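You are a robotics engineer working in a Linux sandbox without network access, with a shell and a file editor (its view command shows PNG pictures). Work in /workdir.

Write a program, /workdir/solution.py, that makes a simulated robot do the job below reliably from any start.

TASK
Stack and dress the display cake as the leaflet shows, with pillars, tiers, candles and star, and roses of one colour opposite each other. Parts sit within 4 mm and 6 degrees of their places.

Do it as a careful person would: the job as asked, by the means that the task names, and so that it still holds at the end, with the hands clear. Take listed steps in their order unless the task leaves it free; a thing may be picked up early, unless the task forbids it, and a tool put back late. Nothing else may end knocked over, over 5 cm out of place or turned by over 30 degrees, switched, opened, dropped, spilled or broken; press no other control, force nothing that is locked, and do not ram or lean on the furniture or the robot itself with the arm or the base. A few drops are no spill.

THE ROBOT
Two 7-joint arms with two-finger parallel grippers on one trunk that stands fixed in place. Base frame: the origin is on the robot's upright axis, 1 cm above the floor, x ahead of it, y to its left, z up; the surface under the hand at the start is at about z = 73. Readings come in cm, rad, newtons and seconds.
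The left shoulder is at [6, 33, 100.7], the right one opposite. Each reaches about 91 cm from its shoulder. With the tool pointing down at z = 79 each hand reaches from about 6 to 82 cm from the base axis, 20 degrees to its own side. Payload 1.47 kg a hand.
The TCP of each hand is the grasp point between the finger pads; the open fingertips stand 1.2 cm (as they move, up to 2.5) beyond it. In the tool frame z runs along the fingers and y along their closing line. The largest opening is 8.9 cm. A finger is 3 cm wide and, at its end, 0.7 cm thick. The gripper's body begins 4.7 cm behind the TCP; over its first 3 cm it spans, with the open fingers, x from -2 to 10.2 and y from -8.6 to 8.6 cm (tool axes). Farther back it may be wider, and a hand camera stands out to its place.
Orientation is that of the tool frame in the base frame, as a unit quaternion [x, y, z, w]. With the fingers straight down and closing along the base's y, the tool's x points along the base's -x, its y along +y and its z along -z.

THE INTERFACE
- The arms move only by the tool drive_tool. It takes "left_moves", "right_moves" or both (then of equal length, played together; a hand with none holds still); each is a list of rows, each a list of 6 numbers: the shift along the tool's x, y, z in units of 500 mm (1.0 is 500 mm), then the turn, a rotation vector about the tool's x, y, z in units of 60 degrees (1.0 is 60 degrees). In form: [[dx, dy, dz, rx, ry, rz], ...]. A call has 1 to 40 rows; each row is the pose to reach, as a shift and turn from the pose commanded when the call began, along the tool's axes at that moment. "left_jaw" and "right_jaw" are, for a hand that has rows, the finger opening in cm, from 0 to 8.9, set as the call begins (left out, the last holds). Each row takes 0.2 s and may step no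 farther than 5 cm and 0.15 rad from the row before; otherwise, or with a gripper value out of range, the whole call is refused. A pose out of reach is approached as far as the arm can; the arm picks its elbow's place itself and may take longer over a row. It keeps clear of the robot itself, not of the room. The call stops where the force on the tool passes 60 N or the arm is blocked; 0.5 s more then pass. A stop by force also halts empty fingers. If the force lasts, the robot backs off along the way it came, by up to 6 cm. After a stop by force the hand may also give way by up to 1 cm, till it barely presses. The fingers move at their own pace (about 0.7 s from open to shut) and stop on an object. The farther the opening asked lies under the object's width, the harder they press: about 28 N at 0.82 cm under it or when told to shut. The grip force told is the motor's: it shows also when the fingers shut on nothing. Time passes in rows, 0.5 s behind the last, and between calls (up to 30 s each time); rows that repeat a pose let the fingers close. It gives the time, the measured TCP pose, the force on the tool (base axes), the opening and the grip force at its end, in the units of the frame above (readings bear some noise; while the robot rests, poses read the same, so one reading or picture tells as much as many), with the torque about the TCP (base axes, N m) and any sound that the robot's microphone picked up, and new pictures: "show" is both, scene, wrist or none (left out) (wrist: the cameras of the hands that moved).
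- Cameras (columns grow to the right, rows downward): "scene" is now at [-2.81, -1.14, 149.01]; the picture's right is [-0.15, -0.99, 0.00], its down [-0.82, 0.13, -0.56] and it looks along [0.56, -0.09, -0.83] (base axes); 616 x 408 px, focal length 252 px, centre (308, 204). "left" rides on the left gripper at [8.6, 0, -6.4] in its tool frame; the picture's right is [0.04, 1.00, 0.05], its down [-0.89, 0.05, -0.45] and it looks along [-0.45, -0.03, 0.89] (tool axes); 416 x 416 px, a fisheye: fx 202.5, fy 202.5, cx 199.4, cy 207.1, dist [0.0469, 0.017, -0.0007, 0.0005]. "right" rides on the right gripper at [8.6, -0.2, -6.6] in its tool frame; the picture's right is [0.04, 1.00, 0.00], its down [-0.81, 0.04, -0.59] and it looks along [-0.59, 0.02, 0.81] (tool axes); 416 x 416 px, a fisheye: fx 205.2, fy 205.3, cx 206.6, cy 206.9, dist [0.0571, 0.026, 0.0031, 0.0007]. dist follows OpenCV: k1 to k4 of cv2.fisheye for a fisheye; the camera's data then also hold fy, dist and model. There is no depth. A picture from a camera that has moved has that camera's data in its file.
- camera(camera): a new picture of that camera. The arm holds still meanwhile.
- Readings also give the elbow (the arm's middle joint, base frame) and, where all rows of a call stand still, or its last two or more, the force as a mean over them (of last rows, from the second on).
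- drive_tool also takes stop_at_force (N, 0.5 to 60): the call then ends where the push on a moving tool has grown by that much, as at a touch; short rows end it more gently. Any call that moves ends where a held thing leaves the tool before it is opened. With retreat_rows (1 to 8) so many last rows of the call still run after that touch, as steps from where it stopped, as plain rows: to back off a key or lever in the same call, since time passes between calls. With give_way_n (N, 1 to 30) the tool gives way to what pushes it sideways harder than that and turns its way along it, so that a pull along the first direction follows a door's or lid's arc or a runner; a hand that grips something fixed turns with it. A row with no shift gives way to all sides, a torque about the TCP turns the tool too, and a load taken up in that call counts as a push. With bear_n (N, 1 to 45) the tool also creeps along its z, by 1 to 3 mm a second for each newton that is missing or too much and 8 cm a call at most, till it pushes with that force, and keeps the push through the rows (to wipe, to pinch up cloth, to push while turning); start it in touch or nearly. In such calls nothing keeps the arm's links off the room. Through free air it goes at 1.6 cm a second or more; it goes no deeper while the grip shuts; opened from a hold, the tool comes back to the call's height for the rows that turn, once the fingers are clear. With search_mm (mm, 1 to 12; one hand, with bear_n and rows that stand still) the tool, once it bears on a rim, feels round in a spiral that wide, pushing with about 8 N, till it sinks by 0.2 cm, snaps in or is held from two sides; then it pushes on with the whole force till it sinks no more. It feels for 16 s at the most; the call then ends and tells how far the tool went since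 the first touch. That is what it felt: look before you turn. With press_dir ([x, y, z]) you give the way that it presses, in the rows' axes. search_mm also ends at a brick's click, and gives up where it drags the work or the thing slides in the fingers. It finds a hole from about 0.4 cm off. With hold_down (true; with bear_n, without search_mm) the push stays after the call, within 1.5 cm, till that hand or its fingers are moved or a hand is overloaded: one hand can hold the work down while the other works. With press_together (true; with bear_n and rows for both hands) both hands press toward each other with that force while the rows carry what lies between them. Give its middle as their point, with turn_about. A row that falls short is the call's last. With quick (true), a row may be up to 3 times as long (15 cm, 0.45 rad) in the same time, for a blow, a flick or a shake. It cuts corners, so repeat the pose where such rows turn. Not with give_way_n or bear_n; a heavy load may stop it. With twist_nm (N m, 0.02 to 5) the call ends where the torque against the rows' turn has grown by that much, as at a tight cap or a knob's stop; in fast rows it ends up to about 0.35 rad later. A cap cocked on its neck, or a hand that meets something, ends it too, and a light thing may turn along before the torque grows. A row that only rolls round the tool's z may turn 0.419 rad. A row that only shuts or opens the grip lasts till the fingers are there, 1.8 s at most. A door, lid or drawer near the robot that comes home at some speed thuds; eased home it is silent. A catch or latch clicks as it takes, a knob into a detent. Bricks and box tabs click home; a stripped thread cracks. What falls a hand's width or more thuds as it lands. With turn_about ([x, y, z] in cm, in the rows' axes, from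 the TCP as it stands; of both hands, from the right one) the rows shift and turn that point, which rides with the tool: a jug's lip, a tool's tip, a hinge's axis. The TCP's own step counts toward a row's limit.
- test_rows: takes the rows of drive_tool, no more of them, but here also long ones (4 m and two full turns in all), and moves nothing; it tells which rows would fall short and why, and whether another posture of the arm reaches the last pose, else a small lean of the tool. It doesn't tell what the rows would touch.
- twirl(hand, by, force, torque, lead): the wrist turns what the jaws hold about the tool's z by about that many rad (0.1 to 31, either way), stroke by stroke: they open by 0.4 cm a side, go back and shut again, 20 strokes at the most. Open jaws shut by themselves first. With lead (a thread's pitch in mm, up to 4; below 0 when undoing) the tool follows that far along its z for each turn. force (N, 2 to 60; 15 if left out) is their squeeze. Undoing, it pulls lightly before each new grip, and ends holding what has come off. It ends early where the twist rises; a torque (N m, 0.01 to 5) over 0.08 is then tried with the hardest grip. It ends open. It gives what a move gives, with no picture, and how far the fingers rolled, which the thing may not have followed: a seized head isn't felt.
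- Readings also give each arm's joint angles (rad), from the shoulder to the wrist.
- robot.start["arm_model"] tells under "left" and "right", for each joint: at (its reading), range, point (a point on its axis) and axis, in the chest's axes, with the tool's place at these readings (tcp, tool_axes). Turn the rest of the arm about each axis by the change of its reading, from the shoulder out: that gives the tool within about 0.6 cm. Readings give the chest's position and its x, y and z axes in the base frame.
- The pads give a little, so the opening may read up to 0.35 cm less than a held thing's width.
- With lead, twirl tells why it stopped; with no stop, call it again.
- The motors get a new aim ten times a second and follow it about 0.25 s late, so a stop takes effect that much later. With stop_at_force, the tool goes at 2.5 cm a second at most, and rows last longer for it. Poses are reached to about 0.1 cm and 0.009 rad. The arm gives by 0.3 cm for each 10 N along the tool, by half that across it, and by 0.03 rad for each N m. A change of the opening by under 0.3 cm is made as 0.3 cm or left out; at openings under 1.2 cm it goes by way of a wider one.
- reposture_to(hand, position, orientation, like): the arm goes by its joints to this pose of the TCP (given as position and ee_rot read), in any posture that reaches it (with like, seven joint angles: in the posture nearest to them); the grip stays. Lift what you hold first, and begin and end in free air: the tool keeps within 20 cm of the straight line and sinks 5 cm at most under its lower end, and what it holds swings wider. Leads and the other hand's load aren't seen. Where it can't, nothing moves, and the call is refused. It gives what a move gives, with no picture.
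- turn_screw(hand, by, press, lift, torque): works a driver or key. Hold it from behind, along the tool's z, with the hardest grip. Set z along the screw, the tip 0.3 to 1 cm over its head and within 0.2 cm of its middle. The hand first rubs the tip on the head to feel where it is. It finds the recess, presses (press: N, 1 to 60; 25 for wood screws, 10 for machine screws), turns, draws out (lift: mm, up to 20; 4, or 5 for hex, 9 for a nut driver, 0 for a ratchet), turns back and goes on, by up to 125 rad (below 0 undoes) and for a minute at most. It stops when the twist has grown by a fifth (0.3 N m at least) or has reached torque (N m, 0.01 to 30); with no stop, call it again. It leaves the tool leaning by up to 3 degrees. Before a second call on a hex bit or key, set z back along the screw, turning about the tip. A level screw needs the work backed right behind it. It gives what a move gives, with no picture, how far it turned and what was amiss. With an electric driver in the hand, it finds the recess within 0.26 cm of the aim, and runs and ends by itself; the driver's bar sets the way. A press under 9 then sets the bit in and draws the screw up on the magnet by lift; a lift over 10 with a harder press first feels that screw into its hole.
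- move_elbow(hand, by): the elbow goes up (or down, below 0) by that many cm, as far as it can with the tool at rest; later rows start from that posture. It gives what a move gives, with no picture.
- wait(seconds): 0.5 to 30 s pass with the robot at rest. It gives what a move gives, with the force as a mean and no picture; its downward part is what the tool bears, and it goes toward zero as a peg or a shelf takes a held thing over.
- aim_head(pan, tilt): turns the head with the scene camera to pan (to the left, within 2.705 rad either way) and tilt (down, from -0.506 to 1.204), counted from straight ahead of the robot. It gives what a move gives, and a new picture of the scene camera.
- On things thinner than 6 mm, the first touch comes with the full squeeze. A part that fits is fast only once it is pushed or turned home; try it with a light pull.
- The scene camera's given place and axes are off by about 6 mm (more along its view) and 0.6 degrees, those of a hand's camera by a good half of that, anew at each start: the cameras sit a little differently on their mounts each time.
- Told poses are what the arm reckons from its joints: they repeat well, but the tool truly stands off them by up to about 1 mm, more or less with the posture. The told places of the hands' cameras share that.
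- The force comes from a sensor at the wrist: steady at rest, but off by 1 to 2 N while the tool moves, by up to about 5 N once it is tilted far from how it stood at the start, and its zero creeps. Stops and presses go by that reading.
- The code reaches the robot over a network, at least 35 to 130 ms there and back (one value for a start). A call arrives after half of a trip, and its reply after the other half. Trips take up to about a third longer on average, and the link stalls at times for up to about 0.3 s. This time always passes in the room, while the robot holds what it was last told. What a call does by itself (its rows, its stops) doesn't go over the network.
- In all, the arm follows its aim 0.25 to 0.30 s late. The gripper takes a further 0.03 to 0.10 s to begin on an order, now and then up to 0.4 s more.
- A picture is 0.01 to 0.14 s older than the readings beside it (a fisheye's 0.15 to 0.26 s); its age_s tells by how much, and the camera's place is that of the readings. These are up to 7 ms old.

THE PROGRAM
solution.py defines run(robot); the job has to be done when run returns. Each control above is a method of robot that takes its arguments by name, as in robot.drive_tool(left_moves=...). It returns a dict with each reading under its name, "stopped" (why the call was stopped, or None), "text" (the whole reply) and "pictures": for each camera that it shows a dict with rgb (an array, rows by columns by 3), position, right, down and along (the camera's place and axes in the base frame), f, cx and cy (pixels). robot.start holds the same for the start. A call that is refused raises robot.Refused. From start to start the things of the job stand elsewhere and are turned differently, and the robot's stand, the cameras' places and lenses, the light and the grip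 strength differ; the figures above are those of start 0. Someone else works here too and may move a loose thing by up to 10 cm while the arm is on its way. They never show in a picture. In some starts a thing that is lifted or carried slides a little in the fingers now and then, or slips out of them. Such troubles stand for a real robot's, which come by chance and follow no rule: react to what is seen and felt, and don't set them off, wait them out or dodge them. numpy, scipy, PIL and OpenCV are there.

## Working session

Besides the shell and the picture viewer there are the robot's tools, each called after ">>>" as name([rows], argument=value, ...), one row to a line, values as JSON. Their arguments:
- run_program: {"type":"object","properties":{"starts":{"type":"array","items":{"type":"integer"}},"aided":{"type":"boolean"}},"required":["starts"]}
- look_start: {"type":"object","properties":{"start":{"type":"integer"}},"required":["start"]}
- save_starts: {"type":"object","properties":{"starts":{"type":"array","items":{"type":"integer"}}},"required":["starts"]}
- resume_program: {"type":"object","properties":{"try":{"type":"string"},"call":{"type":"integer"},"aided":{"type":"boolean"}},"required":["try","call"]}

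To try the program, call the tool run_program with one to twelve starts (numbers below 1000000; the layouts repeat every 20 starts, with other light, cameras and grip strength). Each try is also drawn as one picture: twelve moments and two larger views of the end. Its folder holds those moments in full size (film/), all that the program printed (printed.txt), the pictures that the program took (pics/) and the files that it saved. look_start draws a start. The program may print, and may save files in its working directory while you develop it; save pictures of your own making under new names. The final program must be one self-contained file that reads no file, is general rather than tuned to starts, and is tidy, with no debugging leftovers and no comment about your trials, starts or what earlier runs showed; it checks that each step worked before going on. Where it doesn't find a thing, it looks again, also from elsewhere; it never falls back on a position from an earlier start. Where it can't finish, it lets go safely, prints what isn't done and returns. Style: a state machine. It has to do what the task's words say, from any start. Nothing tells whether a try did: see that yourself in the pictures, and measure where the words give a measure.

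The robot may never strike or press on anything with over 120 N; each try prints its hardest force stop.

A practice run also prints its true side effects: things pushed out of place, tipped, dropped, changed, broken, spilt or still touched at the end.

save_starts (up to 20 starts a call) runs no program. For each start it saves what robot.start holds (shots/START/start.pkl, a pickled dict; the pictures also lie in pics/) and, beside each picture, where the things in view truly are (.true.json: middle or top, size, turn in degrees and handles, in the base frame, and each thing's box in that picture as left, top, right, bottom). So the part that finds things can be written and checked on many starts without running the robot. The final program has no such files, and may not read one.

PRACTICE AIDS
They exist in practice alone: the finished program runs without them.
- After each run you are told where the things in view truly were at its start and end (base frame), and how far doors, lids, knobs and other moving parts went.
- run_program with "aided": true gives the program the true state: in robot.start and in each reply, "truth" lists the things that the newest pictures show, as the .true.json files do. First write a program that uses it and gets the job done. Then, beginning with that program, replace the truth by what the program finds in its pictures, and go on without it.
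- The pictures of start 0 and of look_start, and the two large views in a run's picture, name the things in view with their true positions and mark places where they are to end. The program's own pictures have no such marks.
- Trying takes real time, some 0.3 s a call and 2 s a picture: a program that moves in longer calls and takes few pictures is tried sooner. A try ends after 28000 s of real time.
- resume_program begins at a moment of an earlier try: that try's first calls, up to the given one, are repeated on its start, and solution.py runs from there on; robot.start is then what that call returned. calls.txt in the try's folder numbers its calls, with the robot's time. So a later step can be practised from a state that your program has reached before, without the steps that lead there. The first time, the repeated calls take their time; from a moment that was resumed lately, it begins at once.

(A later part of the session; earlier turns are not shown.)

```bash
cd /workdir && ls src dev && wc -l src/*.py && cat build.sh && cat dev/job_run.py dev/harness.py
```

```text
dev:
base.py
both.sh
cal0.pkl
cals.pkl
cam.py
e1.py
e10.py
e11.py
e12.py
e2.py
e3.py
e4.py
e5.py
e6.py
e7.py
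e8.py
e9.py
ed.py
fake.py
harness.py
held.py
job_run.py
kin.py
lab.py
leaf.py
log.pkl
logs.py
mk.py
mont.py
ms.py
mv.py
o0.txt
o1.txt
ob.py
ortho.py
ov.py
rect.py
replay.py
sc.py
scenes0.pkl
scenes1.pkl
show.py
sight0.pkl
sight1.pkl
survey_run.py
t1.py
t10.py
t11.py
t12.py
t13.py
t14.py
t15.py
t16.py
t17.py
t18.py
t18b.py
t19.py
t2.py
t20.py
t21.py
t22.py
t23.py
t24.py
t25.py
t26.py
t27.py
t28.py
t29.py
t3.py
t30.py
t31.py
t32.py
t33.py
t34.py
t35.py
t36.py
t37.py
t38.py
t39.py
t4.py
t40.py
t41.py
t42.py
t43.py
t44.py
t45.py
t5.py
t6.py
t7.py
t8.py
t9.py
tr.py
tt.py
tw.py
v0.py
v1.py
x_grip.py
x_rose.py
x_wrist.py

src:
00_head.py
10_camera.py
20_shapes.py
25_fit.py
27_find.py
30_scene.py
40_arm.py
50_plan.py
60_job.py
   105 src/00_head.py
    88 src/10_camera.py
   281 src/20_shapes.py
   102 src/25_fit.py
   152 src/27_find.py
   306 src/30_scene.py
   222 src/40_arm.py
   282 src/50_plan.py
   458 src/60_job.py
  1996 total
#!/bin/bash
# build.sh [extra dev files]
cd /workdir; cat src/*.py > solution.py
for f in "$@"; do cat dev/$f.py >> solution.py; done
python -c "import ast;ast.parse(open('/workdir/solution.py').read())"; wc -l solution.py


ALWAYS, LIMIT, DROPS = False, 1500, 3


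class DevJob(Job):
    forced = False

    def snapshot(self):
        sc = self.scene
        return dict(things=[(t.shape.name, t.pose.copy(), getattr(t.carrier, 'side', None)) for t in sc.things],
                    part=sc.things.index(self.part) if self.part in sc.things else None, arm=self.arm and self.arm.side,
                    seat=self.seat and self.seat.pose, scale=sc.cake and sc.cake.shape.scale, level=sc.level, grip=self.grip,
                    checked=getattr(self, 'checked', None), time=_time.time())

    def step(self, state):
        px = self.link.robot
        px.tag = state.name.lower() + ' ' + (self.part.shape.name if self.part else '')
        before = self.part and self.part.local
        n = len(px.log)
        nxt = super().step(state)
        if nxt is State.RECOVER:
            print('  @', n, len(px.log), end='; ')
        px.note('state', dict(self.snapshot(), state=state.name, next=nxt.name))
        if state.name == 'INSERT' and nxt.name in ('AIM', 'EXAMINE'):
            print('miss', len(px.log), self.part.shape.name[:3], end='; ')
        if (state.name, nxt.name) == ('AIM', 'EXAMINE'):
            print('alarm', len(px.log), self.part.shape.name[:3], end='; ')
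        if (state.name, nxt.name) == ('EXAMINE', 'RECOVER'):
            self.forced = False
        elif state.name == 'EXAMINE':
            px.note('shown', dict(before=before, after=self.part.local))
            if ALWAYS and self.forced:
                self.part.local, self.forced, nxt = before, False, State.CARRY
            else:
                print('exam', len(px.log), np.round((self.part.local - before)[:3, 3], 2), end='; ')
        if ALWAYS and (state.name, nxt.name) == ('GRASP', 'CARRY'):
            nxt, self.forced = State.EXAMINE, True
        if state is State.PURSUE:
            print('pursue', len(px.log), nxt.name, [round(t.speed, 2) for t in self.scene.things if t.speed], end='; ')
        if DROPS and nxt is State.CARRY:
            self.drops = getattr(self, 'drops', 0) + 1
            if self.part.shape.name not in ROSES:
                nxt = State.FINISH
            elif self.drops % (DROPS + 1):
                self.drop_it(); self.troubles = 0; nxt = State.RECOVER
        if len(px.log) > LIMIT and nxt is not State.DONE:
            nxt = State.FINISH
        if state is State.SURVEY:
            px.note('cams', {'v': {a.side: (a.camera.mount, a.camera.gains) for a in self.arms}})
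            sc = self.scene
            px.note('room', dict(leaflet=(sc.leaflet.pose, sc.leaflet.shape.extent[1]), wall=sc.wall, known_to=sc.known_to))
        return nxt

    def drop_it(self):
        arm, rng = self.arm, np.random.default_rng(len(self.link.robot.log))
        self.part.shape.rest = rng.choice([75, 85, 100])
        try:
            tool = shift(z=rng.uniform(0.2, 0.9)) @ self.planner.choose_rest(arm)
        finally:
            self.part.shape.rest = 62
        self.planner.park(self.planner.other(arm), tool[:3, 3])
        self.planner.travel(arm, shift(z=2 * HOVER) @ tool)
        arm.glide(tool, 2.0, stop_at_force=TOUCH)
        self.let_go(self.part.pose, None)
        self.lose(self.part)

    def settle(self, part, seat, views):
        super().settle(part, seat, views)
        print('settle', len(self.link.robot.log), part.shape.name, bool(seat.part), end='; ')

    def close_views(self, point):
        px = self.link.robot
        tag, px.tag = px.tag, 'close ' + px.tag
        try:
            return super().close_views(point)
        finally:
            px.tag = tag


def run(robot):
    px = Proxy(robot)
    try:
        DevJob(px).run()
    except Exception:
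        print(_tb.format_exc()[-700:])
    px.save()


# ================================================================= development harness
import pickle as _pickle, time as _time, traceback as _tb
NAMES = {'bottom cake tier': 'bottom tier', 'middle cake tier': 'middle tier', 'top cake tier': 'top tier', 'cake pillar': 'pillar',
         'cake candle': 'candle', 'star topper': 'star', 'red sugar rose': 'red rose', 'yellow sugar rose': 'yellow rose',
         'pick holder': 'candle holder', 'pillar holder': 'pillar holder'}


class Proxy:
    def __init__(self, robot):
        self._r, self.start, self.Refused = robot, robot.start, robot.Refused
        self.log, self.tag, self.truth = [('start', '', {}, self._pack(robot.start))], '', []

    def _pack(self, reply):
        reply = dict(reply)
        if reply.get('pictures'):
            reply['pictures'] = {k: {**p, 'rgb': cv2.imencode('.png', p['rgb'])[1]} for k, p in reply['pictures'].items()}
        return reply

    def __getattr__(self, name):
        def call(**kw):
            try:
                reply = getattr(self._r, name)(**kw)
            except self._r.Refused as ex:
                self.log.append((name, self.tag, kw, {'refused': str(ex)}))
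                raise
            self.log.append((name, self.tag, kw, self._pack(reply)))
            if reply.get('pictures') and 'truth' in reply:
                self.truth = reply['truth']
            return reply
        return call

    def note(self, what, value):
        self.log.append(('note', self.tag, what, value))

    def save(self):
        _pickle.dump(self.log, open('log.pkl', 'wb'))
```

```bash
cd /workdir && cat src/00_head.py src/10_camera.py src/20_shapes.py
```

```text
"""Stack and dress the display cake as its leaflet shows.

A state machine (class Job) surveys the table, calibrates both hand cameras on the holes of the
bottom tier and reads the leaflet. For each seat, in the leaflet's order, it then locates, grasps,
carries, aims, inserts, releases and verifies one part.

Lengths are in cm. Poses are 4x4 matrices in the base frame. A part's own frame has its origin at
the foot and z along the axis. Shapes are given at nominal size; the kit's scale is measured.
"""
import itertools
from contextlib import suppress
from dataclasses import dataclass
from enum import Enum, auto

import cv2
import numpy as np
from numpy.linalg import inv, norm
from scipy.optimize import least_squares
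from scipy.spatial.transform import Rotation

UP = np.array([0.0, 0.0, 1.0])
DOWNWARD = np.diag([-1.0, 1.0, -1.0, 1.0])      # the tool pointing down, its camera toward the robot
HAND_EYE = np.array([8.6, 0.0, -6.5])           # about where that camera sits on the tool
WIDE_OPEN = 8.9


class Trouble(Exception):
    """A step did not work out."""


class NoWay(Trouble):
    """A move is not possible; nothing was touched."""


# ---------------------------------------------------------------------------------- geometry

def unit(v):
    return v / (norm(v, axis=-1, keepdims=True) + 1e-12)


def pose(position=(0, 0, 0), rotation=np.eye(3)):
    result = np.eye(4)
    result[:3, :3], result[:3, 3] = rotation, position
    return result


def turn(axis, degrees):
    """The pose that turns about the x, y or z axis; many poses for many angles."""
    i, j = {"x": (1, 2), "y": (2, 0), "z": (0, 1)}[axis]
    result = np.tile(np.eye(4), np.shape(degrees) + (1, 1))
    result[..., i, i] = result[..., j, j] = np.cos(np.radians(degrees))
    result[..., j, i] = np.sin(np.radians(degrees))
    result[..., i, j] = -result[..., j, i]
    return result


def shift(x=0.0, y=0.0, z=0.0):
    """The pose that only shifts; many poses for many shifts."""
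    offsets = np.stack(np.broadcast_arrays(x, y, z), -1)
    result = np.tile(np.eye(4), offsets.shape[:-1] + (1, 1))
    result[..., :3, 3] = offsets
    return result


def twist(vector):
    """The pose for a shift (first three numbers) and a rotation vector (last three)."""
    return pose(vector[:3], Rotation.from_rotvec(vector[3:]).as_matrix())


def rotation_vector(poses):
    return Rotation.from_matrix(poses[..., :3, :3]).as_rotvec()


def apply(poses, points):
    """Points (n, 3) moved by one pose, or by each of many."""
    return points @ np.swapaxes(poses[..., :3, :3], -1, -2) + poses[..., None, :3, 3]


def heading(frame):
    return np.degrees(np.arctan2(frame[1, 0], frame[0, 0]))


def lean(frame):
    return np.degrees(np.arccos(np.clip(frame[..., 2, 2], -1, 1)))


def wrapped(angle, period=360):
    return (angle + period / 2) % period - period / 2


def ring(radius, count, height=0.0, first=0.0):
    angles = np.radians(first) + np.arange(count) * 2 * np.pi / count
    return np.stack([radius * np.cos(angles), radius * np.sin(angles), np.full(count, height)], 1)


def span(reach, step):
    count = int(round(reach / step))
    return np.arange(-count, count + 1) * step


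def grid(*axes):
    """Every combination of the values, as one flat array for each axis."""
    return [values.ravel() for values in np.meshgrid(*axes, indexing="ij")]


# ----------------------------------------------------------------------------------- cameras

# Each paint's hue and its tolerance, then the strengths of colour over which it fades in and out.
PAINTS = {
    "cream": (70, 60, -1, 0, 0.45, 0.65),
    "white": (0, 999, -1, 0, 0.25, 0.45),
    "stem": (0, 999, -1, 0, 0.2, 0.45),
    "wood": (55, 30, -0.1, 0.2, 0.8, 1.1),
    "dowel": (55, 30, 0.1, 0.3, 0.8, 1.1),
    "gold": (68, 24, 0.55, 0.85, 8, 9),
    "wax": (35, 30, 0.5, 0.78, 8, 9),
    "ribbon": (30, 30, 0.4, 0.7, 8, 9),
    "red": (5, 32, 0.55, 0.9, 8, 9),
    "yellow": (79, 22, 0.55, 0.95, 8, 9),
    "paper": (0, 999, -1, 0, 0.3, 0.5),
    "print": (68, 25, 0.25, 0.5, 8, 9),
    "hole": (0, 999, -1, 0, 8, 9),
}
PALE_PAINTS = ("cream", "white", "wood")
ICING = (1.0, 0.95, 0.82)


@dataclass(eq=False)
class Camera:
    """What is learnt about a camera: its true place as seen from its told one, and its colour cast."""
    name: str
    mount: np.ndarray
    gains: np.ndarray


class View:
    """One picture, with the means to look up points of the room in it."""

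    def __init__(self, picture, camera):
        self.camera, self.age = camera, picture.get("age_s", 0.0)
        self.told = pose(picture["position"], np.stack([picture[axis] for axis in ("right", "down", "along")], 1))
        self.focal = np.array([picture["f"], picture.get("fy", picture["f"])])
        self.centre = np.array([picture["cx"], picture["cy"]]) - 0.5
        self.fisheye = picture.get("dist")
        self.rgb = picture["rgb"].astype(np.float32) / 255
        self.usable = np.pad(np.ones(np.subtract(self.rgb.shape[:2], 6), np.uint8), 3)
        if self.fisheye is not None:
            rows, columns = np.indices(self.usable.shape)
            self.usable[np.hypot(columns - columns.mean(), rows - rows.mean()) > 0.55 * len(rows)] = 0

    @property
    def frame(self):
        return self.told @ self.camera.mount

    @property
    def eye(self):
        return self.frame[:3, 3]

    def project(self, points):
        local = (points - self.eye) @ self.frame[:3, :3]
        if self.fisheye is None:
            return self.centre + self.focal * local[..., :2] / np.maximum(local[..., 2:], 1e-3)
        angle = np.arctan2(np.hypot(local[..., :1], local[..., 1:2]), local[..., 2:])
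        bent = angle * np.polyval([*self.fisheye[::-1], 1], angle ** 2)
        return self.centre + self.focal * bent * unit(local[..., :2])

    def hull(self, points):
        return cv2.convexHull(self.project(points).round().astype(np.int32))

    def cover(self, points):
        """Mark what lies behind the hull of these points as hidden."""
        cv2.fillConvexPoly(self.usable, self.hull(points), 0)

    def shows(self, pixels):
        columns, rows = np.moveaxis(np.clip(pixels + 0.5, 0, np.array(self.usable.shape[::-1]) - 1).astype(int), -1, 0)
        return self.usable[rows, columns] > 0

    def sample(self, pixels):
        """The colours, with the cast taken out, at pixels (rows, columns, 2)."""
        colours = cv2.remap(self.rgb, pixels.astype(np.float32), None, cv2.INTER_CUBIC)
        return np.maximum(colours, 0) * self.camera.gains.astype(np.float32)


def likeness(colours, paint):
    """How much each colour looks like the paint (a row of PAINTS), from 0 to 1."""
    red, green, blue = np.moveaxis(np.log(colours + 0.02), -1, 0)
    hue, tolerance, faint, full, rich, garish = paint
    strength = np.hypot(red - green, green - blue)
    off = wrapped(np.degrees(np.arctan2(green - blue, red - green)) - hue) * np.minimum(strength / 0.25, 1)
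    within = np.minimum((strength - faint) / (full - faint), (garish - strength) / (garish - rich)).clip(0, 1)
    return within * np.exp(-(off / tolerance) ** 4)


# ------------------------------------------------------------------------------------ shapes

@dataclass(frozen=True)
class Kind:
    """What is known of one kind of thing, at nominal size."""
    profile: tuple          # (radius, height, paint of the stretch that begins here), foot first
    holes: tuple = ()       # (x, y, radius) of each hole in the deck
    deck: float = 0.0       # height of the face that carries other parts
    body: float = 0.0       # height of the middle of what is seen
    peg: float = 0.0        # how far it sinks into, or onto, its seat
    catch: float = 0.18     # how far apart the tries lie when its hole is felt for
    entry: float = 0.6      # how far it must have sunk to be let go
    grip: float = 0.0       # height at which the pads take it
    tips: float = 0.0       # height down to which the fingertips reach
    width: float = 0.0      # its width between the pads
    squeeze: float = 0.9    # how far under that width the jaws are driven
    soft: bool = False      # whether it narrows as a whole in a grip
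    rest: int = 90          # the lean, in degrees, at which it is best set down on the table
    wobble: int = 0         # degrees by which it can tip toward a pad
    count: int = 1          # how many the kit has
    period: int = 0         # degrees after which it looks the same; 0 if it is round
    block: tuple = (0, 0)   # for a holder, the half lengths of its straight sides


def drilled(reach, first, radius):
    return tuple((x, y, radius) for x, y, _ in ring(reach, 4, 0, first))


def rose(paint):
    return Kind(((0.12, 0, "stem"), (0.21, 0.25, "stem"), (0.21, 1.8, paint), (0.68, 1.85, paint),
                 (1.22, 2.14, paint), (1.43, 2.82, paint), (1.05, 3.35, paint), (0.48, 3.7, paint)),
                body=2.75, peg=1.8, grip=2.7, tips=1.8, width=2.75, squeeze=0.55, rest=62, wobble=18, count=2)


KINDS = {
    "bottom tier": Kind(((10.5, 0, "gold"), (10.5, 0.4, "gold"), (8.9, 0.4, None), (8.55, 1.05, "ribbon"),
                         (8.55, 2.95, "cream"), (8.5, 7.0, "cream"), (8.38, 7.28, "cream"), (8.1, 7.4, "cream")),
                        holes=drilled(6.6, 0, 0.25) + drilled(4.243, 45, 0.51), deck=7.4, body=7.4, period=90),
    "middle tier": Kind(((6.2, 1.0, "white"), (6.2, 1.4, "white"), (5.55, 1.4, None), (5.25, 2.05, "ribbon"),
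                         (5.25, 3.2, "cream"), (5.2, 5.6, "cream"), (5.08, 5.88, "cream"), (4.8, 6.0, "cream"),
                         (0.6, 6.0, "dowel"), (0.6, 8.4, "dowel"), (0.42, 8.6, "dowel")),
                        holes=drilled(4.1, 0, 0.25), deck=6.0, body=6.0, peg=1.0, grip=7.5, tips=6.35, width=1.2,
                        catch=0.3, entry=-0.5, squeeze=0.45, soft=True, rest=0, period=90),
    "top tier": Kind(((3.05, 0.1, None), (2.85, 0.6, "ribbon"), (2.85, 1.65, "cream"), (2.8, 4.2, "cream"),
                      (2.68, 4.48, "cream"), (2.4, 4.6, "cream")),
                     holes=((0, 0, 0.27),), deck=4.6, body=3.0, peg=2.6, grip=3.0, tips=1.3, width=5.6,
                     catch=0.3, squeeze=0.5, soft=True, rest=0),
    "pillar": Kind(((0.3, 0, "white"), (0.47, 0.35, "white"), (0.47, 3.5, "white"), (0.95, 3.5, "white"),
                    (0.95, 3.88, "white"), (0.79, 4.35, "white"), (0.71, 7.5, "white"), (0.9, 8.18, "white"),
                    (0.9, 8.7, "white")),
                   holes=((0, 0, 0.48),), deck=8.7, body=6.5, peg=3.5, grip=8.3, tips=6.3, width=1.75,
                   catch=0.28, count=4),
    "candle": Kind(((0.12, 0, "gold"), (0.21, 0.25, "gold"), (0.21, 1.8, "gold"), (0.4, 1.8, "gold"),
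                    (0.66, 2.08, "gold"), (0.68, 2.58, "gold"), (0.45, 2.58, "wax"), (0.45, 8.0, "wax"),
                    (0.22, 8.35, "wax")),
                   body=5.2, peg=1.8, grip=6.9, tips=5.6, width=0.9, count=4),
    "star": Kind(((0.12, 0, "gold"), (0.22, 0.25, "gold"), (0.22, 1.5, "gold"), (0.6, 1.5, "gold"),
                  (0.6, 1.7, "gold"), (0.22, 1.7, "gold"), (0.22, 4.5, "gold")),
                 body=5.5, peg=1.5, grip=5.7, tips=4.4, width=0.6, period=180),
    "red rose": rose("red"),
    "yellow rose": rose("yellow"),
    "pillar holder": Kind(((0.5, 0, "wood"), (0.5, 4.4, "wood")), deck=4.4, body=4.4, period=90, block=(5.15, 5.15),
                          holes=drilled(4.243, 45, 0.51)),
    "candle holder": Kind(((0.5, 0, "wood"), (0.5, 2.6, "wood")), deck=2.6, body=2.6, period=180, block=(6.7, 7.9),
                          holes=tuple((x, y, 0.25) for x, y in zip(*grid(span(5, 5), span(6, 6))))),
}
ROSES = ("red rose", "yellow rose")
ROSE_LEANS = (62, 80, 131)      # degrees at which a rose lies on its side
STAR_RADII, STAR_THICKNESS, WICK = (2.4, 1.05), 0.6, 0.6
LEAFLET_LEAN, LEAFLET_FOOT = 29.4, 0.4
LEAFLET_HEIGHT, PLAN_CENTRE, PLAN_RADIUS, PLAN_ROSES = 0.71, (0.165, 0.155, 0), 0.122, 0.083    # in leaflet widths


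class Solid:
    """A stack of upright slabs with rounded corners: (half length, half width, radius, bottom, top)."""

    def __init__(self, *slabs):
        self.slabs = np.array(slabs, float)

    def distance(self, points):
        """How far the points (in its own frame) lie outside; rough beyond a hand's width."""
        hull = np.r_[self.slabs[:, :3].max(0), self.slabs[:, 3].min(), self.slabs[:, 4].max()]
        result = self.slab_distance(points, hull)
        near = result < 4
        result[near] = self.slab_distance(points[near][:, None], self.slabs.T).min(1)
        return result

    @staticmethod
    def slab_distance(points, slab):
        x, y, z = np.moveaxis(points, -1, 0)
        aside = np.hypot(np.maximum(np.abs(x) - slab[0], 0), np.maximum(np.abs(y) - slab[1], 0)) - slab[2]
        above = np.maximum(slab[3] - z, z - slab[4])
        return np.hypot(np.maximum(aside, 0), np.maximum(above, 0))


class Figure(Solid):
    """A solid with edges: (point, tangent, both faces' normals, outward, always seen, paint)."""
    turned = False      # whether it is round but for its holes

    def __init__(self, slabs, edges):
        super().__init__(*slabs)
        (self.points, self.tangents, self.face_a, self.face_b, self.outward, self.marked,
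         paints) = map(np.array, zip(*edges))
        self.paints, self.on_hole = np.array([PAINTS[paint] for paint in paints]), paints == "hole"
        self.worth = np.where(self.on_hole | (paints == "stem"), 3, 1)
        self.polarity = 1.0 * self.on_hole - (paints == "wood")      # 1: darker inside, -1: lighter

    def hides(self, points, eye, grow):
        """Which points it hides from the eye when widened by a margin (all in its own frame)."""
        return np.zeros(len(points), bool)

    def contour(self, eye):
        """Indices of the edges seen from the eye (in its own frame)."""
        sight = eye - self.points
        front_a, front_b = (sight * self.face_a).sum(1) > 0, (sight * self.face_b).sum(1) > 0
        seen = np.flatnonzero(np.where(self.marked, front_b, front_a != front_b))
        return seen[~self.hides(self.points[seen], eye, -0.02)]


class Leaflet(Figure):
    """The card that leans back from its lower right corner, with the cake's plan in a gold ring."""

    def __init__(self, width):
        axes = width * turn("y", LEAFLET_LEAN)[:3, :3] @ np.array([[0, 0, -1], [1, 0, 0], [0, 1, 0]])
        half = np.array([0.5, LEAFLET_HEIGHT / 2, 0])
        lines = [(half * (1 + out + share * along), along * half / 20, out, "paper")
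                 for out, along in zip(ring(1, 4), ring(1, 4, 0, 90)) for share in span(1, 1 / 20)]
        lines += [(PLAN_CENTRE + PLAN_RADIUS * out, along * PLAN_RADIUS / 4, out, "print")
                  for out, along in zip(ring(1, 60), ring(1, 60, 0, 90))]
        self.front, self.extent = unit(axes[:, 2]), axes @ (2 * half)
        self.roses = (PLAN_CENTRE + ring(PLAN_ROSES, 4)[:, None] + ring(0.006, 8)) @ axes.T
        super().__init__([], [(axes @ point, axes @ along, self.front, self.front, axes @ out, True, paint)
                              for point, along, out, paint in lines])

    def distance(self, points):
        beyond = np.concatenate([points - self.extent, -points[..., 1:2], points @ self.front[:, None]], -1)
        return norm(np.maximum(beyond - 0.3, 0), axis=-1)


class Shape(Figure):
    """A part or holder of the kit."""

    def __init__(self, name, scale):
        kind = KINDS[name]
        self.name, self.scale = name, scale
        self.period, self.catch, self.entry, self.squeeze, self.soft, self.rest, self.wobble = (
            kind.period, kind.catch, kind.entry, kind.squeeze, kind.soft, kind.rest, kind.wobble)
        self.deck, self.body, self.peg, self.grip, self.tips, self.width = (
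            scale * value for value in (kind.deck, kind.body, kind.peg, kind.grip, kind.tips, kind.width))
        self.holes = [(np.array([x, y, kind.deck]) * scale, radius * scale) for x, y, radius in kind.holes]
        self.block = scale * np.array(kind.block)
        self.turned = name != "star" and not self.block.any()
        self.profile = scale * np.array([point[:2] for point in kind.profile])
        self.radius, self.height = self.profile.max(0)
        stretch = np.searchsorted(self.profile[:, 1], self.body - 0.01) - 1
        self.paint, self.girth = kind.profile[stretch][2], self.profile[stretch, 0] + self.block.mean()
        stretches = [(a, b) for a, b in zip(self.profile, self.profile[1:]) if b[1] > a[1]]
        self.drums = [(min(a[0], b[0]), a[1], b[1]) for a, b in stretches]
        slabs = [(*self.block, max(a[0], b[0]), a[1], b[1]) for a, b in stretches]
        edges = self.block_edges() if self.block.any() else self.turned_edges([point[2] for point in kind.profile])
        if name == "star":
            edges += self.plate_edges()
            slabs.append((self.radius - 0.3, 0, STAR_THICKNESS / 2, self.body - self.radius, self.height))
        if name == "candle":
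            slabs.append((0, 0, 0.1, self.height, self.height + WICK * scale))
        super().__init__(slabs, edges)

    def turned_edges(self, paints):
        """The rims, side lines and holes of a round part."""
        count = 120 if self.radius > 4 else 48
        spokes = ring(1, count)
        corners = np.vstack([(0, self.profile[0, 1]), self.profile, (0, self.height)])
        paints = paints[:1] + paints
        normals = unit(np.diff(corners, axis=0)[:, ::-1] * (1, -1))
        edges = []
        for i, (radius, height) in enumerate(self.profile):
            marked = paints[i] != paints[i + 1]
            if paints[i] and paints[i + 1]:
                for out, along in zip(spokes, ring(radius * 2 * np.pi / count, count, 0, 90)):
                    a, b = (n[0] * out + n[1] * UP for n in normals[i:i + 2])
                    away = normals[i + 1, 1] * out - normals[i + 1, 0] * UP if marked else a + b
                    edges.append((radius * out + height * UP, along, a, b, away, marked, paints[i + 1]))
        sides = list(zip(spokes, ring(1, count, 0, -180 / count), ring(1, count, 0, 180 / count)))
        for low, high, normal, paint in zip(corners, corners[1:], normals, paints):
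            pieces = int(np.ceil((high[1] - low[1]) / 0.25)) if paint else 0
            for piece in range(pieces):
                step = (high - low) / pieces
                radius, height = low + step * (piece + 0.5)
                edges += [(radius * out + height * UP, step[0] * out + step[1] * UP,
                           normal[0] * a + normal[1] * UP, normal[0] * b + normal[1] * UP, out, False, paint)
                          for out, a, b in sides]
        for centre, radius in self.holes:
            edges += [(centre + radius * out, np.cross(UP, out) * radius * np.pi / 8, UP, UP, out, True, "hole")
                      for out in ring(1, 16)]
        return edges

    def block_edges(self):
        """The straight edges of a holder's top."""
        half = np.r_[self.block, 0]
        edges = [(out * (half + self.radius) + share * along * half + self.height * UP, along * half / 12,
                  out, UP, out, True, "wood")
                 for out, along in zip(ring(1, 4), ring(1, 4, 0, 90)) for share in span(1, 1 / 12)]
        self.radius += norm(half)
        return edges

    def plate_edges(self):
        """The outline of the star's plate, which lies in the part's x-z plane."""
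        flat = ring(1, 10, 0, 90)[:, :2] * np.tile(STAR_RADII, 5)[:, None] * self.scale
        corners = np.stack([flat[:, 0], np.zeros(10), flat[:, 1] + self.body], 1)
        self.radius, _, self.height = corners.max(0)
        across = np.array([0, STAR_THICKNESS * self.scale / 2, 0])
        sides = np.roll(corners, -1, 0) - corners
        normals = unit(np.cross(across, sides))
        edges = []
        for i, (corner, side, normal) in enumerate(zip(corners, sides, normals)):
            for sign in (-1, 1):
                face = unit(sign * across)
                edges += [(corner + share * side + sign * across, side / 6, face, normal, face + normal, False, "gold")
                          for share in (np.arange(6) + 0.5) / 6]
                if i % 2 == 0:
                    edges.append((corner + sign * across / 2, across, normals[i - 1], normal,
                                  normals[i - 1] + normal, False, "gold"))
        return edges

    def hides(self, points, eye, grow):
        rays = np.where(np.abs(eye - points) < 1e-9, 1e-9, eye - points)
        if self.block.any():
            half = np.r_[self.block + self.profile[0, 0] + grow, self.height / 2 - 0.05]
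            ends = np.sort([(UP * self.height / 2 + sign * half - points) / rays for sign in (-1, 1)], 0).clip(0, 1)
            return ends[0].max(1) < ends[1].min(1)
        nearest = -(points[:, :2] * rays[:, :2]).sum(1) / (rays[:, :2] ** 2).sum(1)
        hidden = np.zeros(len(points), bool)
        for radius, low, high in self.drums:
            ends = np.sort([(level - points[:, 2]) / rays[:, 2] for level in (low + 0.02, high - 0.05)], 0).clip(0, 1)
            closest = points[:, :2] + nearest.clip(*ends)[:, None] * rays[:, :2]
            hidden |= (ends[1] > ends[0]) & (norm(closest, axis=1) < radius + grow)
        return hidden | self.plate_hides(points, unit(rays), grow) if self.name == "star" else hidden

    def plate_hides(self, points, rays, grow):
        outer, inner = np.multiply(STAR_RADII, self.scale)
        starts = points - UP * self.body
        steps = np.maximum(span(outer, 0.15) - (starts * rays).sum(1, keepdims=True), 0)
        x, y, z = np.moveaxis(starts[:, None] + steps[..., None] * rays[:, None], -1, 0)
        off_tip = np.abs(wrapped(np.arctan2(x, z), 0.4 * np.pi))
        rim = outer * inner * np.sin(np.pi / 5) / (outer * np.sin(off_tip) + inner * np.sin(np.pi / 5 - off_tip))
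        return ((np.hypot(x, z) < rim + grow) & (np.abs(y) < STAR_THICKNESS * self.scale / 2 + grow)).any(1)


@dataclass(eq=False)
class Thing:
    """A shape at a place. It rides on its carrier: a holder, a tier or a hand."""
    shape: Solid
    local: np.ndarray
    carrier: object = None
    speed: float = 0.0      # cm a second at which it slips along the table

    @property
    def pose(self):
        return self.local if self.carrier is None else self.carrier.pose @ self.local

    @property
    def middle(self):
        return (self.pose @ shift(z=self.shape.body))[:3, 3]

    def put(self, where, carrier):
        self.carrier, self.local = carrier, where if carrier is None else inv(carrier.pose) @ where

    def distance(self, points):
        return self.shape.distance(apply(inv(self.pose), points))

    def hides(self, points, eye):
        """Which of the points it hides from the eye."""
        shape, inward = self.shape, inv(self.pose)
        points, (eye,) = apply(inward, points), apply(inward, eye[None])
        hidden = norm(np.cross(unit(points - eye), UP * shape.height / 2 - eye), axis=1) < np.hypot(
            shape.radius, shape.height / 2) + 0.2
        if hidden.any():
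            hidden[hidden] = shape.hides(points[hidden], eye, 0.12)
        return hidden
```

```bash
cd /workdir && cat src/40_arm.py
```

```text
# -------------------------------------------------------------------------------------- arms

def fingertip(gap):
    """How far the fingertips stand beyond the TCP at this opening."""
    return np.interp(gap, (0, 1.5, 3, 5, 7, WIDE_OPEN), (2.5, 2.55, 2.5, 2.3, 1.9, 1.25))


def hand_balls(gap):
    """The gripper and its camera as balls (x, y, z, radius) in the tool frame."""
    tip, inner = fingertip(gap), gap / 2
    root = np.array([0, inner + 1.5, tip - 4.8, 1.6])
    knuckle = np.array([0, 3.8 + 0.38 * gap, -4.1 - 0.27 * gap, 1.4])
    finger = np.array([(x, inner + 0.35, tip - 0.35, 0.38) for x in (-1.15, -0.4, 0.4, 1.15)]
                      + [(x, inner + 0.68, tip - back, 0.72) for x in span(0.8, 0.8) for back in (1.5, 2.6, 3.7)]
                      + [root, (root + knuckle) / 2, knuckle])
    body = [(0, y, -7.3, 3.0) for y in span(2.9, 2.9)] + [(0, y, -11.5, 3.9) for y in (-2, 2)]
    body += [(0, 0, -16, 4.7), (0, 0, -20.5, 4.7), (9.2, 0, -8.3, 2.4), (6, 0, -10.7, 1.8), (-4.2, 0, -10.2, 2.7)]
    return np.vstack([finger, finger * (1, -1, 1, 1), body])


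def hand_hulls(gap):
    """Convex sets of points (tool frame) that between them cover the gripper."""
    tip, inner = fingertip(gap), gap / 2
    finger = [((-1.7, 1.7), (inner - 0.12, inner + 1.0), (tip - 1, tip + 0.2)),
              ((-1.7, 1.7), (inner - 0.12, inner + 1.7), (tip - 4.2, tip - 0.6)),
              ((-1.8, 1.8), (inner, inner + 3.0), (tip - 6.5, tip - 3.2)),
              ((-1.8, 1.8), (0.5 + 0.35 * gap, 5.4 + 0.35 * gap), (-8, tip - 5.9))]
    boxes = [np.stack(grid(*(np.linspace(*ends, 5) for ends in box)), 1)
             for box in finger + [((-2.6, 2.6), (-5.4, 5.4), (-8, -4.7))]]
    return boxes + [box * (1, -1, 1) for box in boxes[:-1]]


class Link:
    """The robot's controls, and its newest readings."""

    def __init__(self, robot):
        self.robot, self.reading = robot, dict(robot.start)

    def call(self, control, **arguments):
        try:
            reply = getattr(self.robot, control)(**arguments)
        except self.robot.Refused as refusal:
            raise NoWay(f"{control} was refused: {refusal}") from refusal
        self.reading.update(reply)
        return reply

    def look(self, camera):
        return View(self.call("camera", camera=camera.name)["pictures"][camera.name], camera)


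class Arm:
    """One arm: its kinematics, its bulk, its moves and its camera."""

    def __init__(self, link, side):
        self.link, self.side = link, side
        model = link.reading["arm_model"][side]
        chest = pose(link.reading["chest position"], np.transpose(link.reading["chest axes"]))
        self.rest, self.limits = np.array(model["at"]), np.transpose(model["range"])
        self.pivots = apply(chest, np.array(model["point"]))
        self.axes = unit(np.array(model["axis"]) @ chest[:3, :3].T)
        self.rest_tool = chest @ pose(model["tcp"], np.transpose(model["tool_axes"]))
        self.camera = Camera(side, np.eye(4), np.ones(3))
        self.load, self.commanded = None, self.pose
        self.way_out = None             # where to go back to, while the hand is down among things

    @property
    def pose(self):
        return pose(self.read("position"), Rotation.from_quat(self.read("ee_rot")).as_matrix())

    def read(self, name):
        return np.array(self.link.reading[f"{self.side}_{name}"], float)

    def forward(self, joints):
        """The tool's pose, and each joint's pivot and axis, for many postures."""
        frames, pivots, axes = shift(np.zeros(len(joints))), [], []
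        for pivot, axis, angles in zip(self.pivots, self.axes, (joints - self.rest).T):
            pivots.append(frames[:, :3, :3] @ pivot + frames[:, :3, 3])
            axes.append(frames[:, :3, :3] @ axis)
            frames[:, :3, :3] = frames[:, :3, :3] @ Rotation.from_rotvec(angles[:, None] * axis).as_matrix()
            frames[:, :3, 3] = pivots[-1] - frames[:, :3, :3] @ pivot
        return frames @ self.rest_tool, np.stack(pivots, 1), np.stack(axes, 1)

    def solve(self, targets):
        """Postures for many tool poses, and the strain of each (infinite if it is out of reach).

        The first joint is fixed so that the elbow stays up and, on the right, away from the wall.
        """
        x, y, _ = (targets[:, :3, 3] - 25 * targets[:, :3, 2] - self.pivots[0]).T
        bearing, sign = np.arctan2(y, x), np.sign(self.axes[0, 2])
        swing = bearing
        if self.side == "right":
            far = np.clip((np.hypot(x, y) - 45) / 15, 0, 1)
            swing = (1 - far) * (np.minimum(bearing, 0) - 0.25) + far * np.maximum(bearing, 0.1)
        yaw = np.arctan2(-targets[:, 0, 1] - targets[:, 1, 0], targets[:, 1, 1] - targets[:, 0, 0])
        joints = np.stack(np.broadcast_arrays(sign * swing, 0.2, sign * (bearing - swing), 1.8, 0, 1.0,
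                                              sign * (bearing - yaw) + np.pi), 1)
        for round_ in range(28):
            if round_ == 16:        # bend the wrist the other way rather than roll it over
                rolled = np.cos(joints[:, 4]) < -0.3
                joints[rolled, 4:] = joints[rolled, 4:] * (1, -1, 1) + (np.pi, 0, np.pi)
            tools, pivots, axes = self.forward(joints)
            slopes = np.concatenate([np.cross(axes, tools[:, None, :3, 3] - pivots), 30 * axes], 2)[:, 1:]
            error = np.hstack([(targets - tools)[:, :3, 3], 30 * rotation_vector(targets @ inv(tools))])
            step = (slopes @ np.linalg.solve(slopes.transpose(0, 2, 1) @ slopes + np.eye(6), error[..., None]))[..., 0]
            joints[:, 1:] += step * np.minimum(1, 0.3 / (np.abs(step).max(1, keepdims=True) + 1e-9))
        joints[:, 4:] = wrapped(joints[:, 4:], 2 * np.pi)
        slack = np.minimum(joints - self.limits[0], self.limits[1] - joints).min(1)
        length = norm(self.pivots[3] - self.pivots[1]) + norm(self.pivots[5] - self.pivots[3])
        spare = length - norm(pivots[:, 5] - pivots[:, 1], axis=1)
        strain = sum(3 * np.maximum(1 - share, 0) for share in (slack / 0.4, spare / 3, np.abs(joints[:, 5]) / 0.3))
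        return joints, np.where((norm(error, axis=1) < 0.1) & (slack > 0.12) & (spare > 0.8), strain, np.inf)

    def arm_balls(self, joints):
        """The links from the upper arm to the wrist as balls, for many postures."""
        _, pivots, axes = self.forward(joints)
        shoulder, upper, elbow, wrist, flange = (pivots[:, i] for i in (1, 2, 3, 5, 6))
        forearm = axes[:, 4] * np.sign((axes[:, 4] * (elbow - wrist)).sum(1, keepdims=True))
        behind = axes[:, 6] * (axes[:, 6] * (wrist - flange)).sum(1, keepdims=True)
        centres = [(shoulder + upper) / 2, upper, elbow - 5.5 * axes[:, 3], elbow + 3 * axes[:, 3], flange + behind,
                   wrist - 4 * axes[:, 5], wrist + 4 * axes[:, 5], *(wrist + way * forearm for way in (8, 16, 24))]
        return np.stack(centres, 1), np.full(len(centres), 5.3)

    def balls(self, joints, gap):
        """Centres and radii of the balls of arm, hand and load, for many postures."""
        hand = hand_balls(gap)
        if self.load:
            skin = self.load.shape.points[np.linspace(0, len(self.load.shape.points) - 1, 89).astype(int)]
            hand = np.vstack([hand, np.c_[apply(self.load.local, skin), np.full(len(skin), 0.2)]])
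        centres, radii = self.arm_balls(joints)
        return np.hstack([centres, apply(self.forward(joints)[0], hand[:, :3])]), np.r_[radii, hand[:, 3]]

    def distance(self, points):
        """How far the points lie outside the room that this arm needs as it stands."""
        centres, radii = self.balls(self.read("joint angles")[None], self.read("finger_gap"))
        gaps = [norm(points - centre, axis=-1) - radius for centre, radius in zip(centres[0], radii) if radius > 1.5]
        return np.min(gaps, 0) - 2.5

    def drive(self, rows, jaw=None, **options):
        """Play rows; gives why the call was stopped, or None."""
        if jaw is not None:
            options[f"{self.side}_jaw"] = float(np.clip(jaw, 0, WIDE_OPEN))
        return self.link.call("drive_tool", **{f"{self.side}_moves": rows.tolist()}, **options)["stopped"]

    def glide(self, target, speed=8.0, **options):
        """Go straight to a pose, at about so many cm a second; gives why it was stopped, or None."""
        change = inv(self.commanded) @ target
        way, turning = change[:3, 3], rotation_vector(change)
        count = int(np.clip(np.ceil(max(norm(way) / (0.2 * speed), norm(turning) / 0.1)), 1, 39))
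        shares = np.minimum(np.arange(1, count + 2) / count, 1)
        return self.arrive(target, self.drive(shares[:, None] * np.r_[way / 50, turning / np.radians(60)], **options))

    def arrive(self, target, stopped):
        """Keep track of the pose from which the next rows count."""
        self.commanded = self.pose if stopped or norm((target - self.pose)[:3, 3]) > 0.5 else target
        return stopped

    def pause(self, jaw=None):
        self.drive(np.zeros((2, 6)), jaw)

    def set_jaw(self, opening):
        """Move the fingers, and wait until they are there or press on something."""
        if abs(opening - self.read("finger_gap")) > 0.2:
            self.pause(opening)
        for _ in range(3):
            if abs(opening - self.read("finger_gap")) > 0.3 and not self.presses():
                self.pause()

    def back_out(self):
        if self.way_out is not None:
            target, self.way_out = self.way_out, None
            if self.glide(target, 2.5, stop_at_force=15):
                raise Trouble(f"the {self.side} hand was stopped on its way out")

    def hop(self, target, joints, splits=3):
        """Go to a near pose by the joints, in halves if the robot will not do it in one."""
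        orientation = Rotation.from_matrix(target[:3, :3]).as_quat().tolist()
        try:
            reply = self.link.call("reposture_to", hand=self.side, position=target[:3, 3].tolist(),
                                   orientation=orientation, like=joints.tolist())
        except NoWay:
            if not splits:
                raise
            halfway = (self.read("joint angles") + joints) / 2
            self.hop(self.forward(halfway[None])[0][0], halfway, splits - 1)
            self.hop(target, joints, splits - 1)
            return
        if self.arrive(target, reply["stopped"]):
            raise Trouble(f"the {self.side} arm was {reply['stopped']}")
        if np.abs(self.read("joint angles") - joints).max() > 0.5:
            raise Trouble(f"the {self.side} arm took another posture")

    def swing(self, target, joints):
        """Go to a pose by the joints, in hops so short that the robot keeps to the posture."""
        start = self.read("joint angles")
        strides = 0.18 if min(start[5], joints[5]) < 0.3 else np.array([0.8] * 6 + [3.2])
        postures = np.linspace(start, joints, 2 + int(np.abs((joints - start) / strides).max()))[1:]
        for stop, posture in zip([*self.forward(postures)[0][:-1], target], postures):
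            self.hop(stop, posture)

    def tuck_in(self):
        """Turn the elbow to its usual place, with the hand staying where it is."""
        joints = np.r_[self.solve(self.pose[None])[0][0, :6], self.read("joint angles")[6]]
        self.swing(self.forward(joints[None])[0][0], joints)

    def presses(self):
        return self.read("finger_force") > 1.2

    def holds(self, shape):
        return self.presses() and 0.6 * shape.width < self.read("finger_gap") < shape.width + 0.45

    def cover(self, view):
        """Mark what this hand hides in a view."""
        for hull in hand_hulls(self.read("finger_gap")):
            view.cover(apply(self.pose, hull))
        return view

    def look(self):
        """A picture from the hand's camera, once the arm has come to rest."""
        self.pause()
        return self.cover(self.link.look(self.camera))
```

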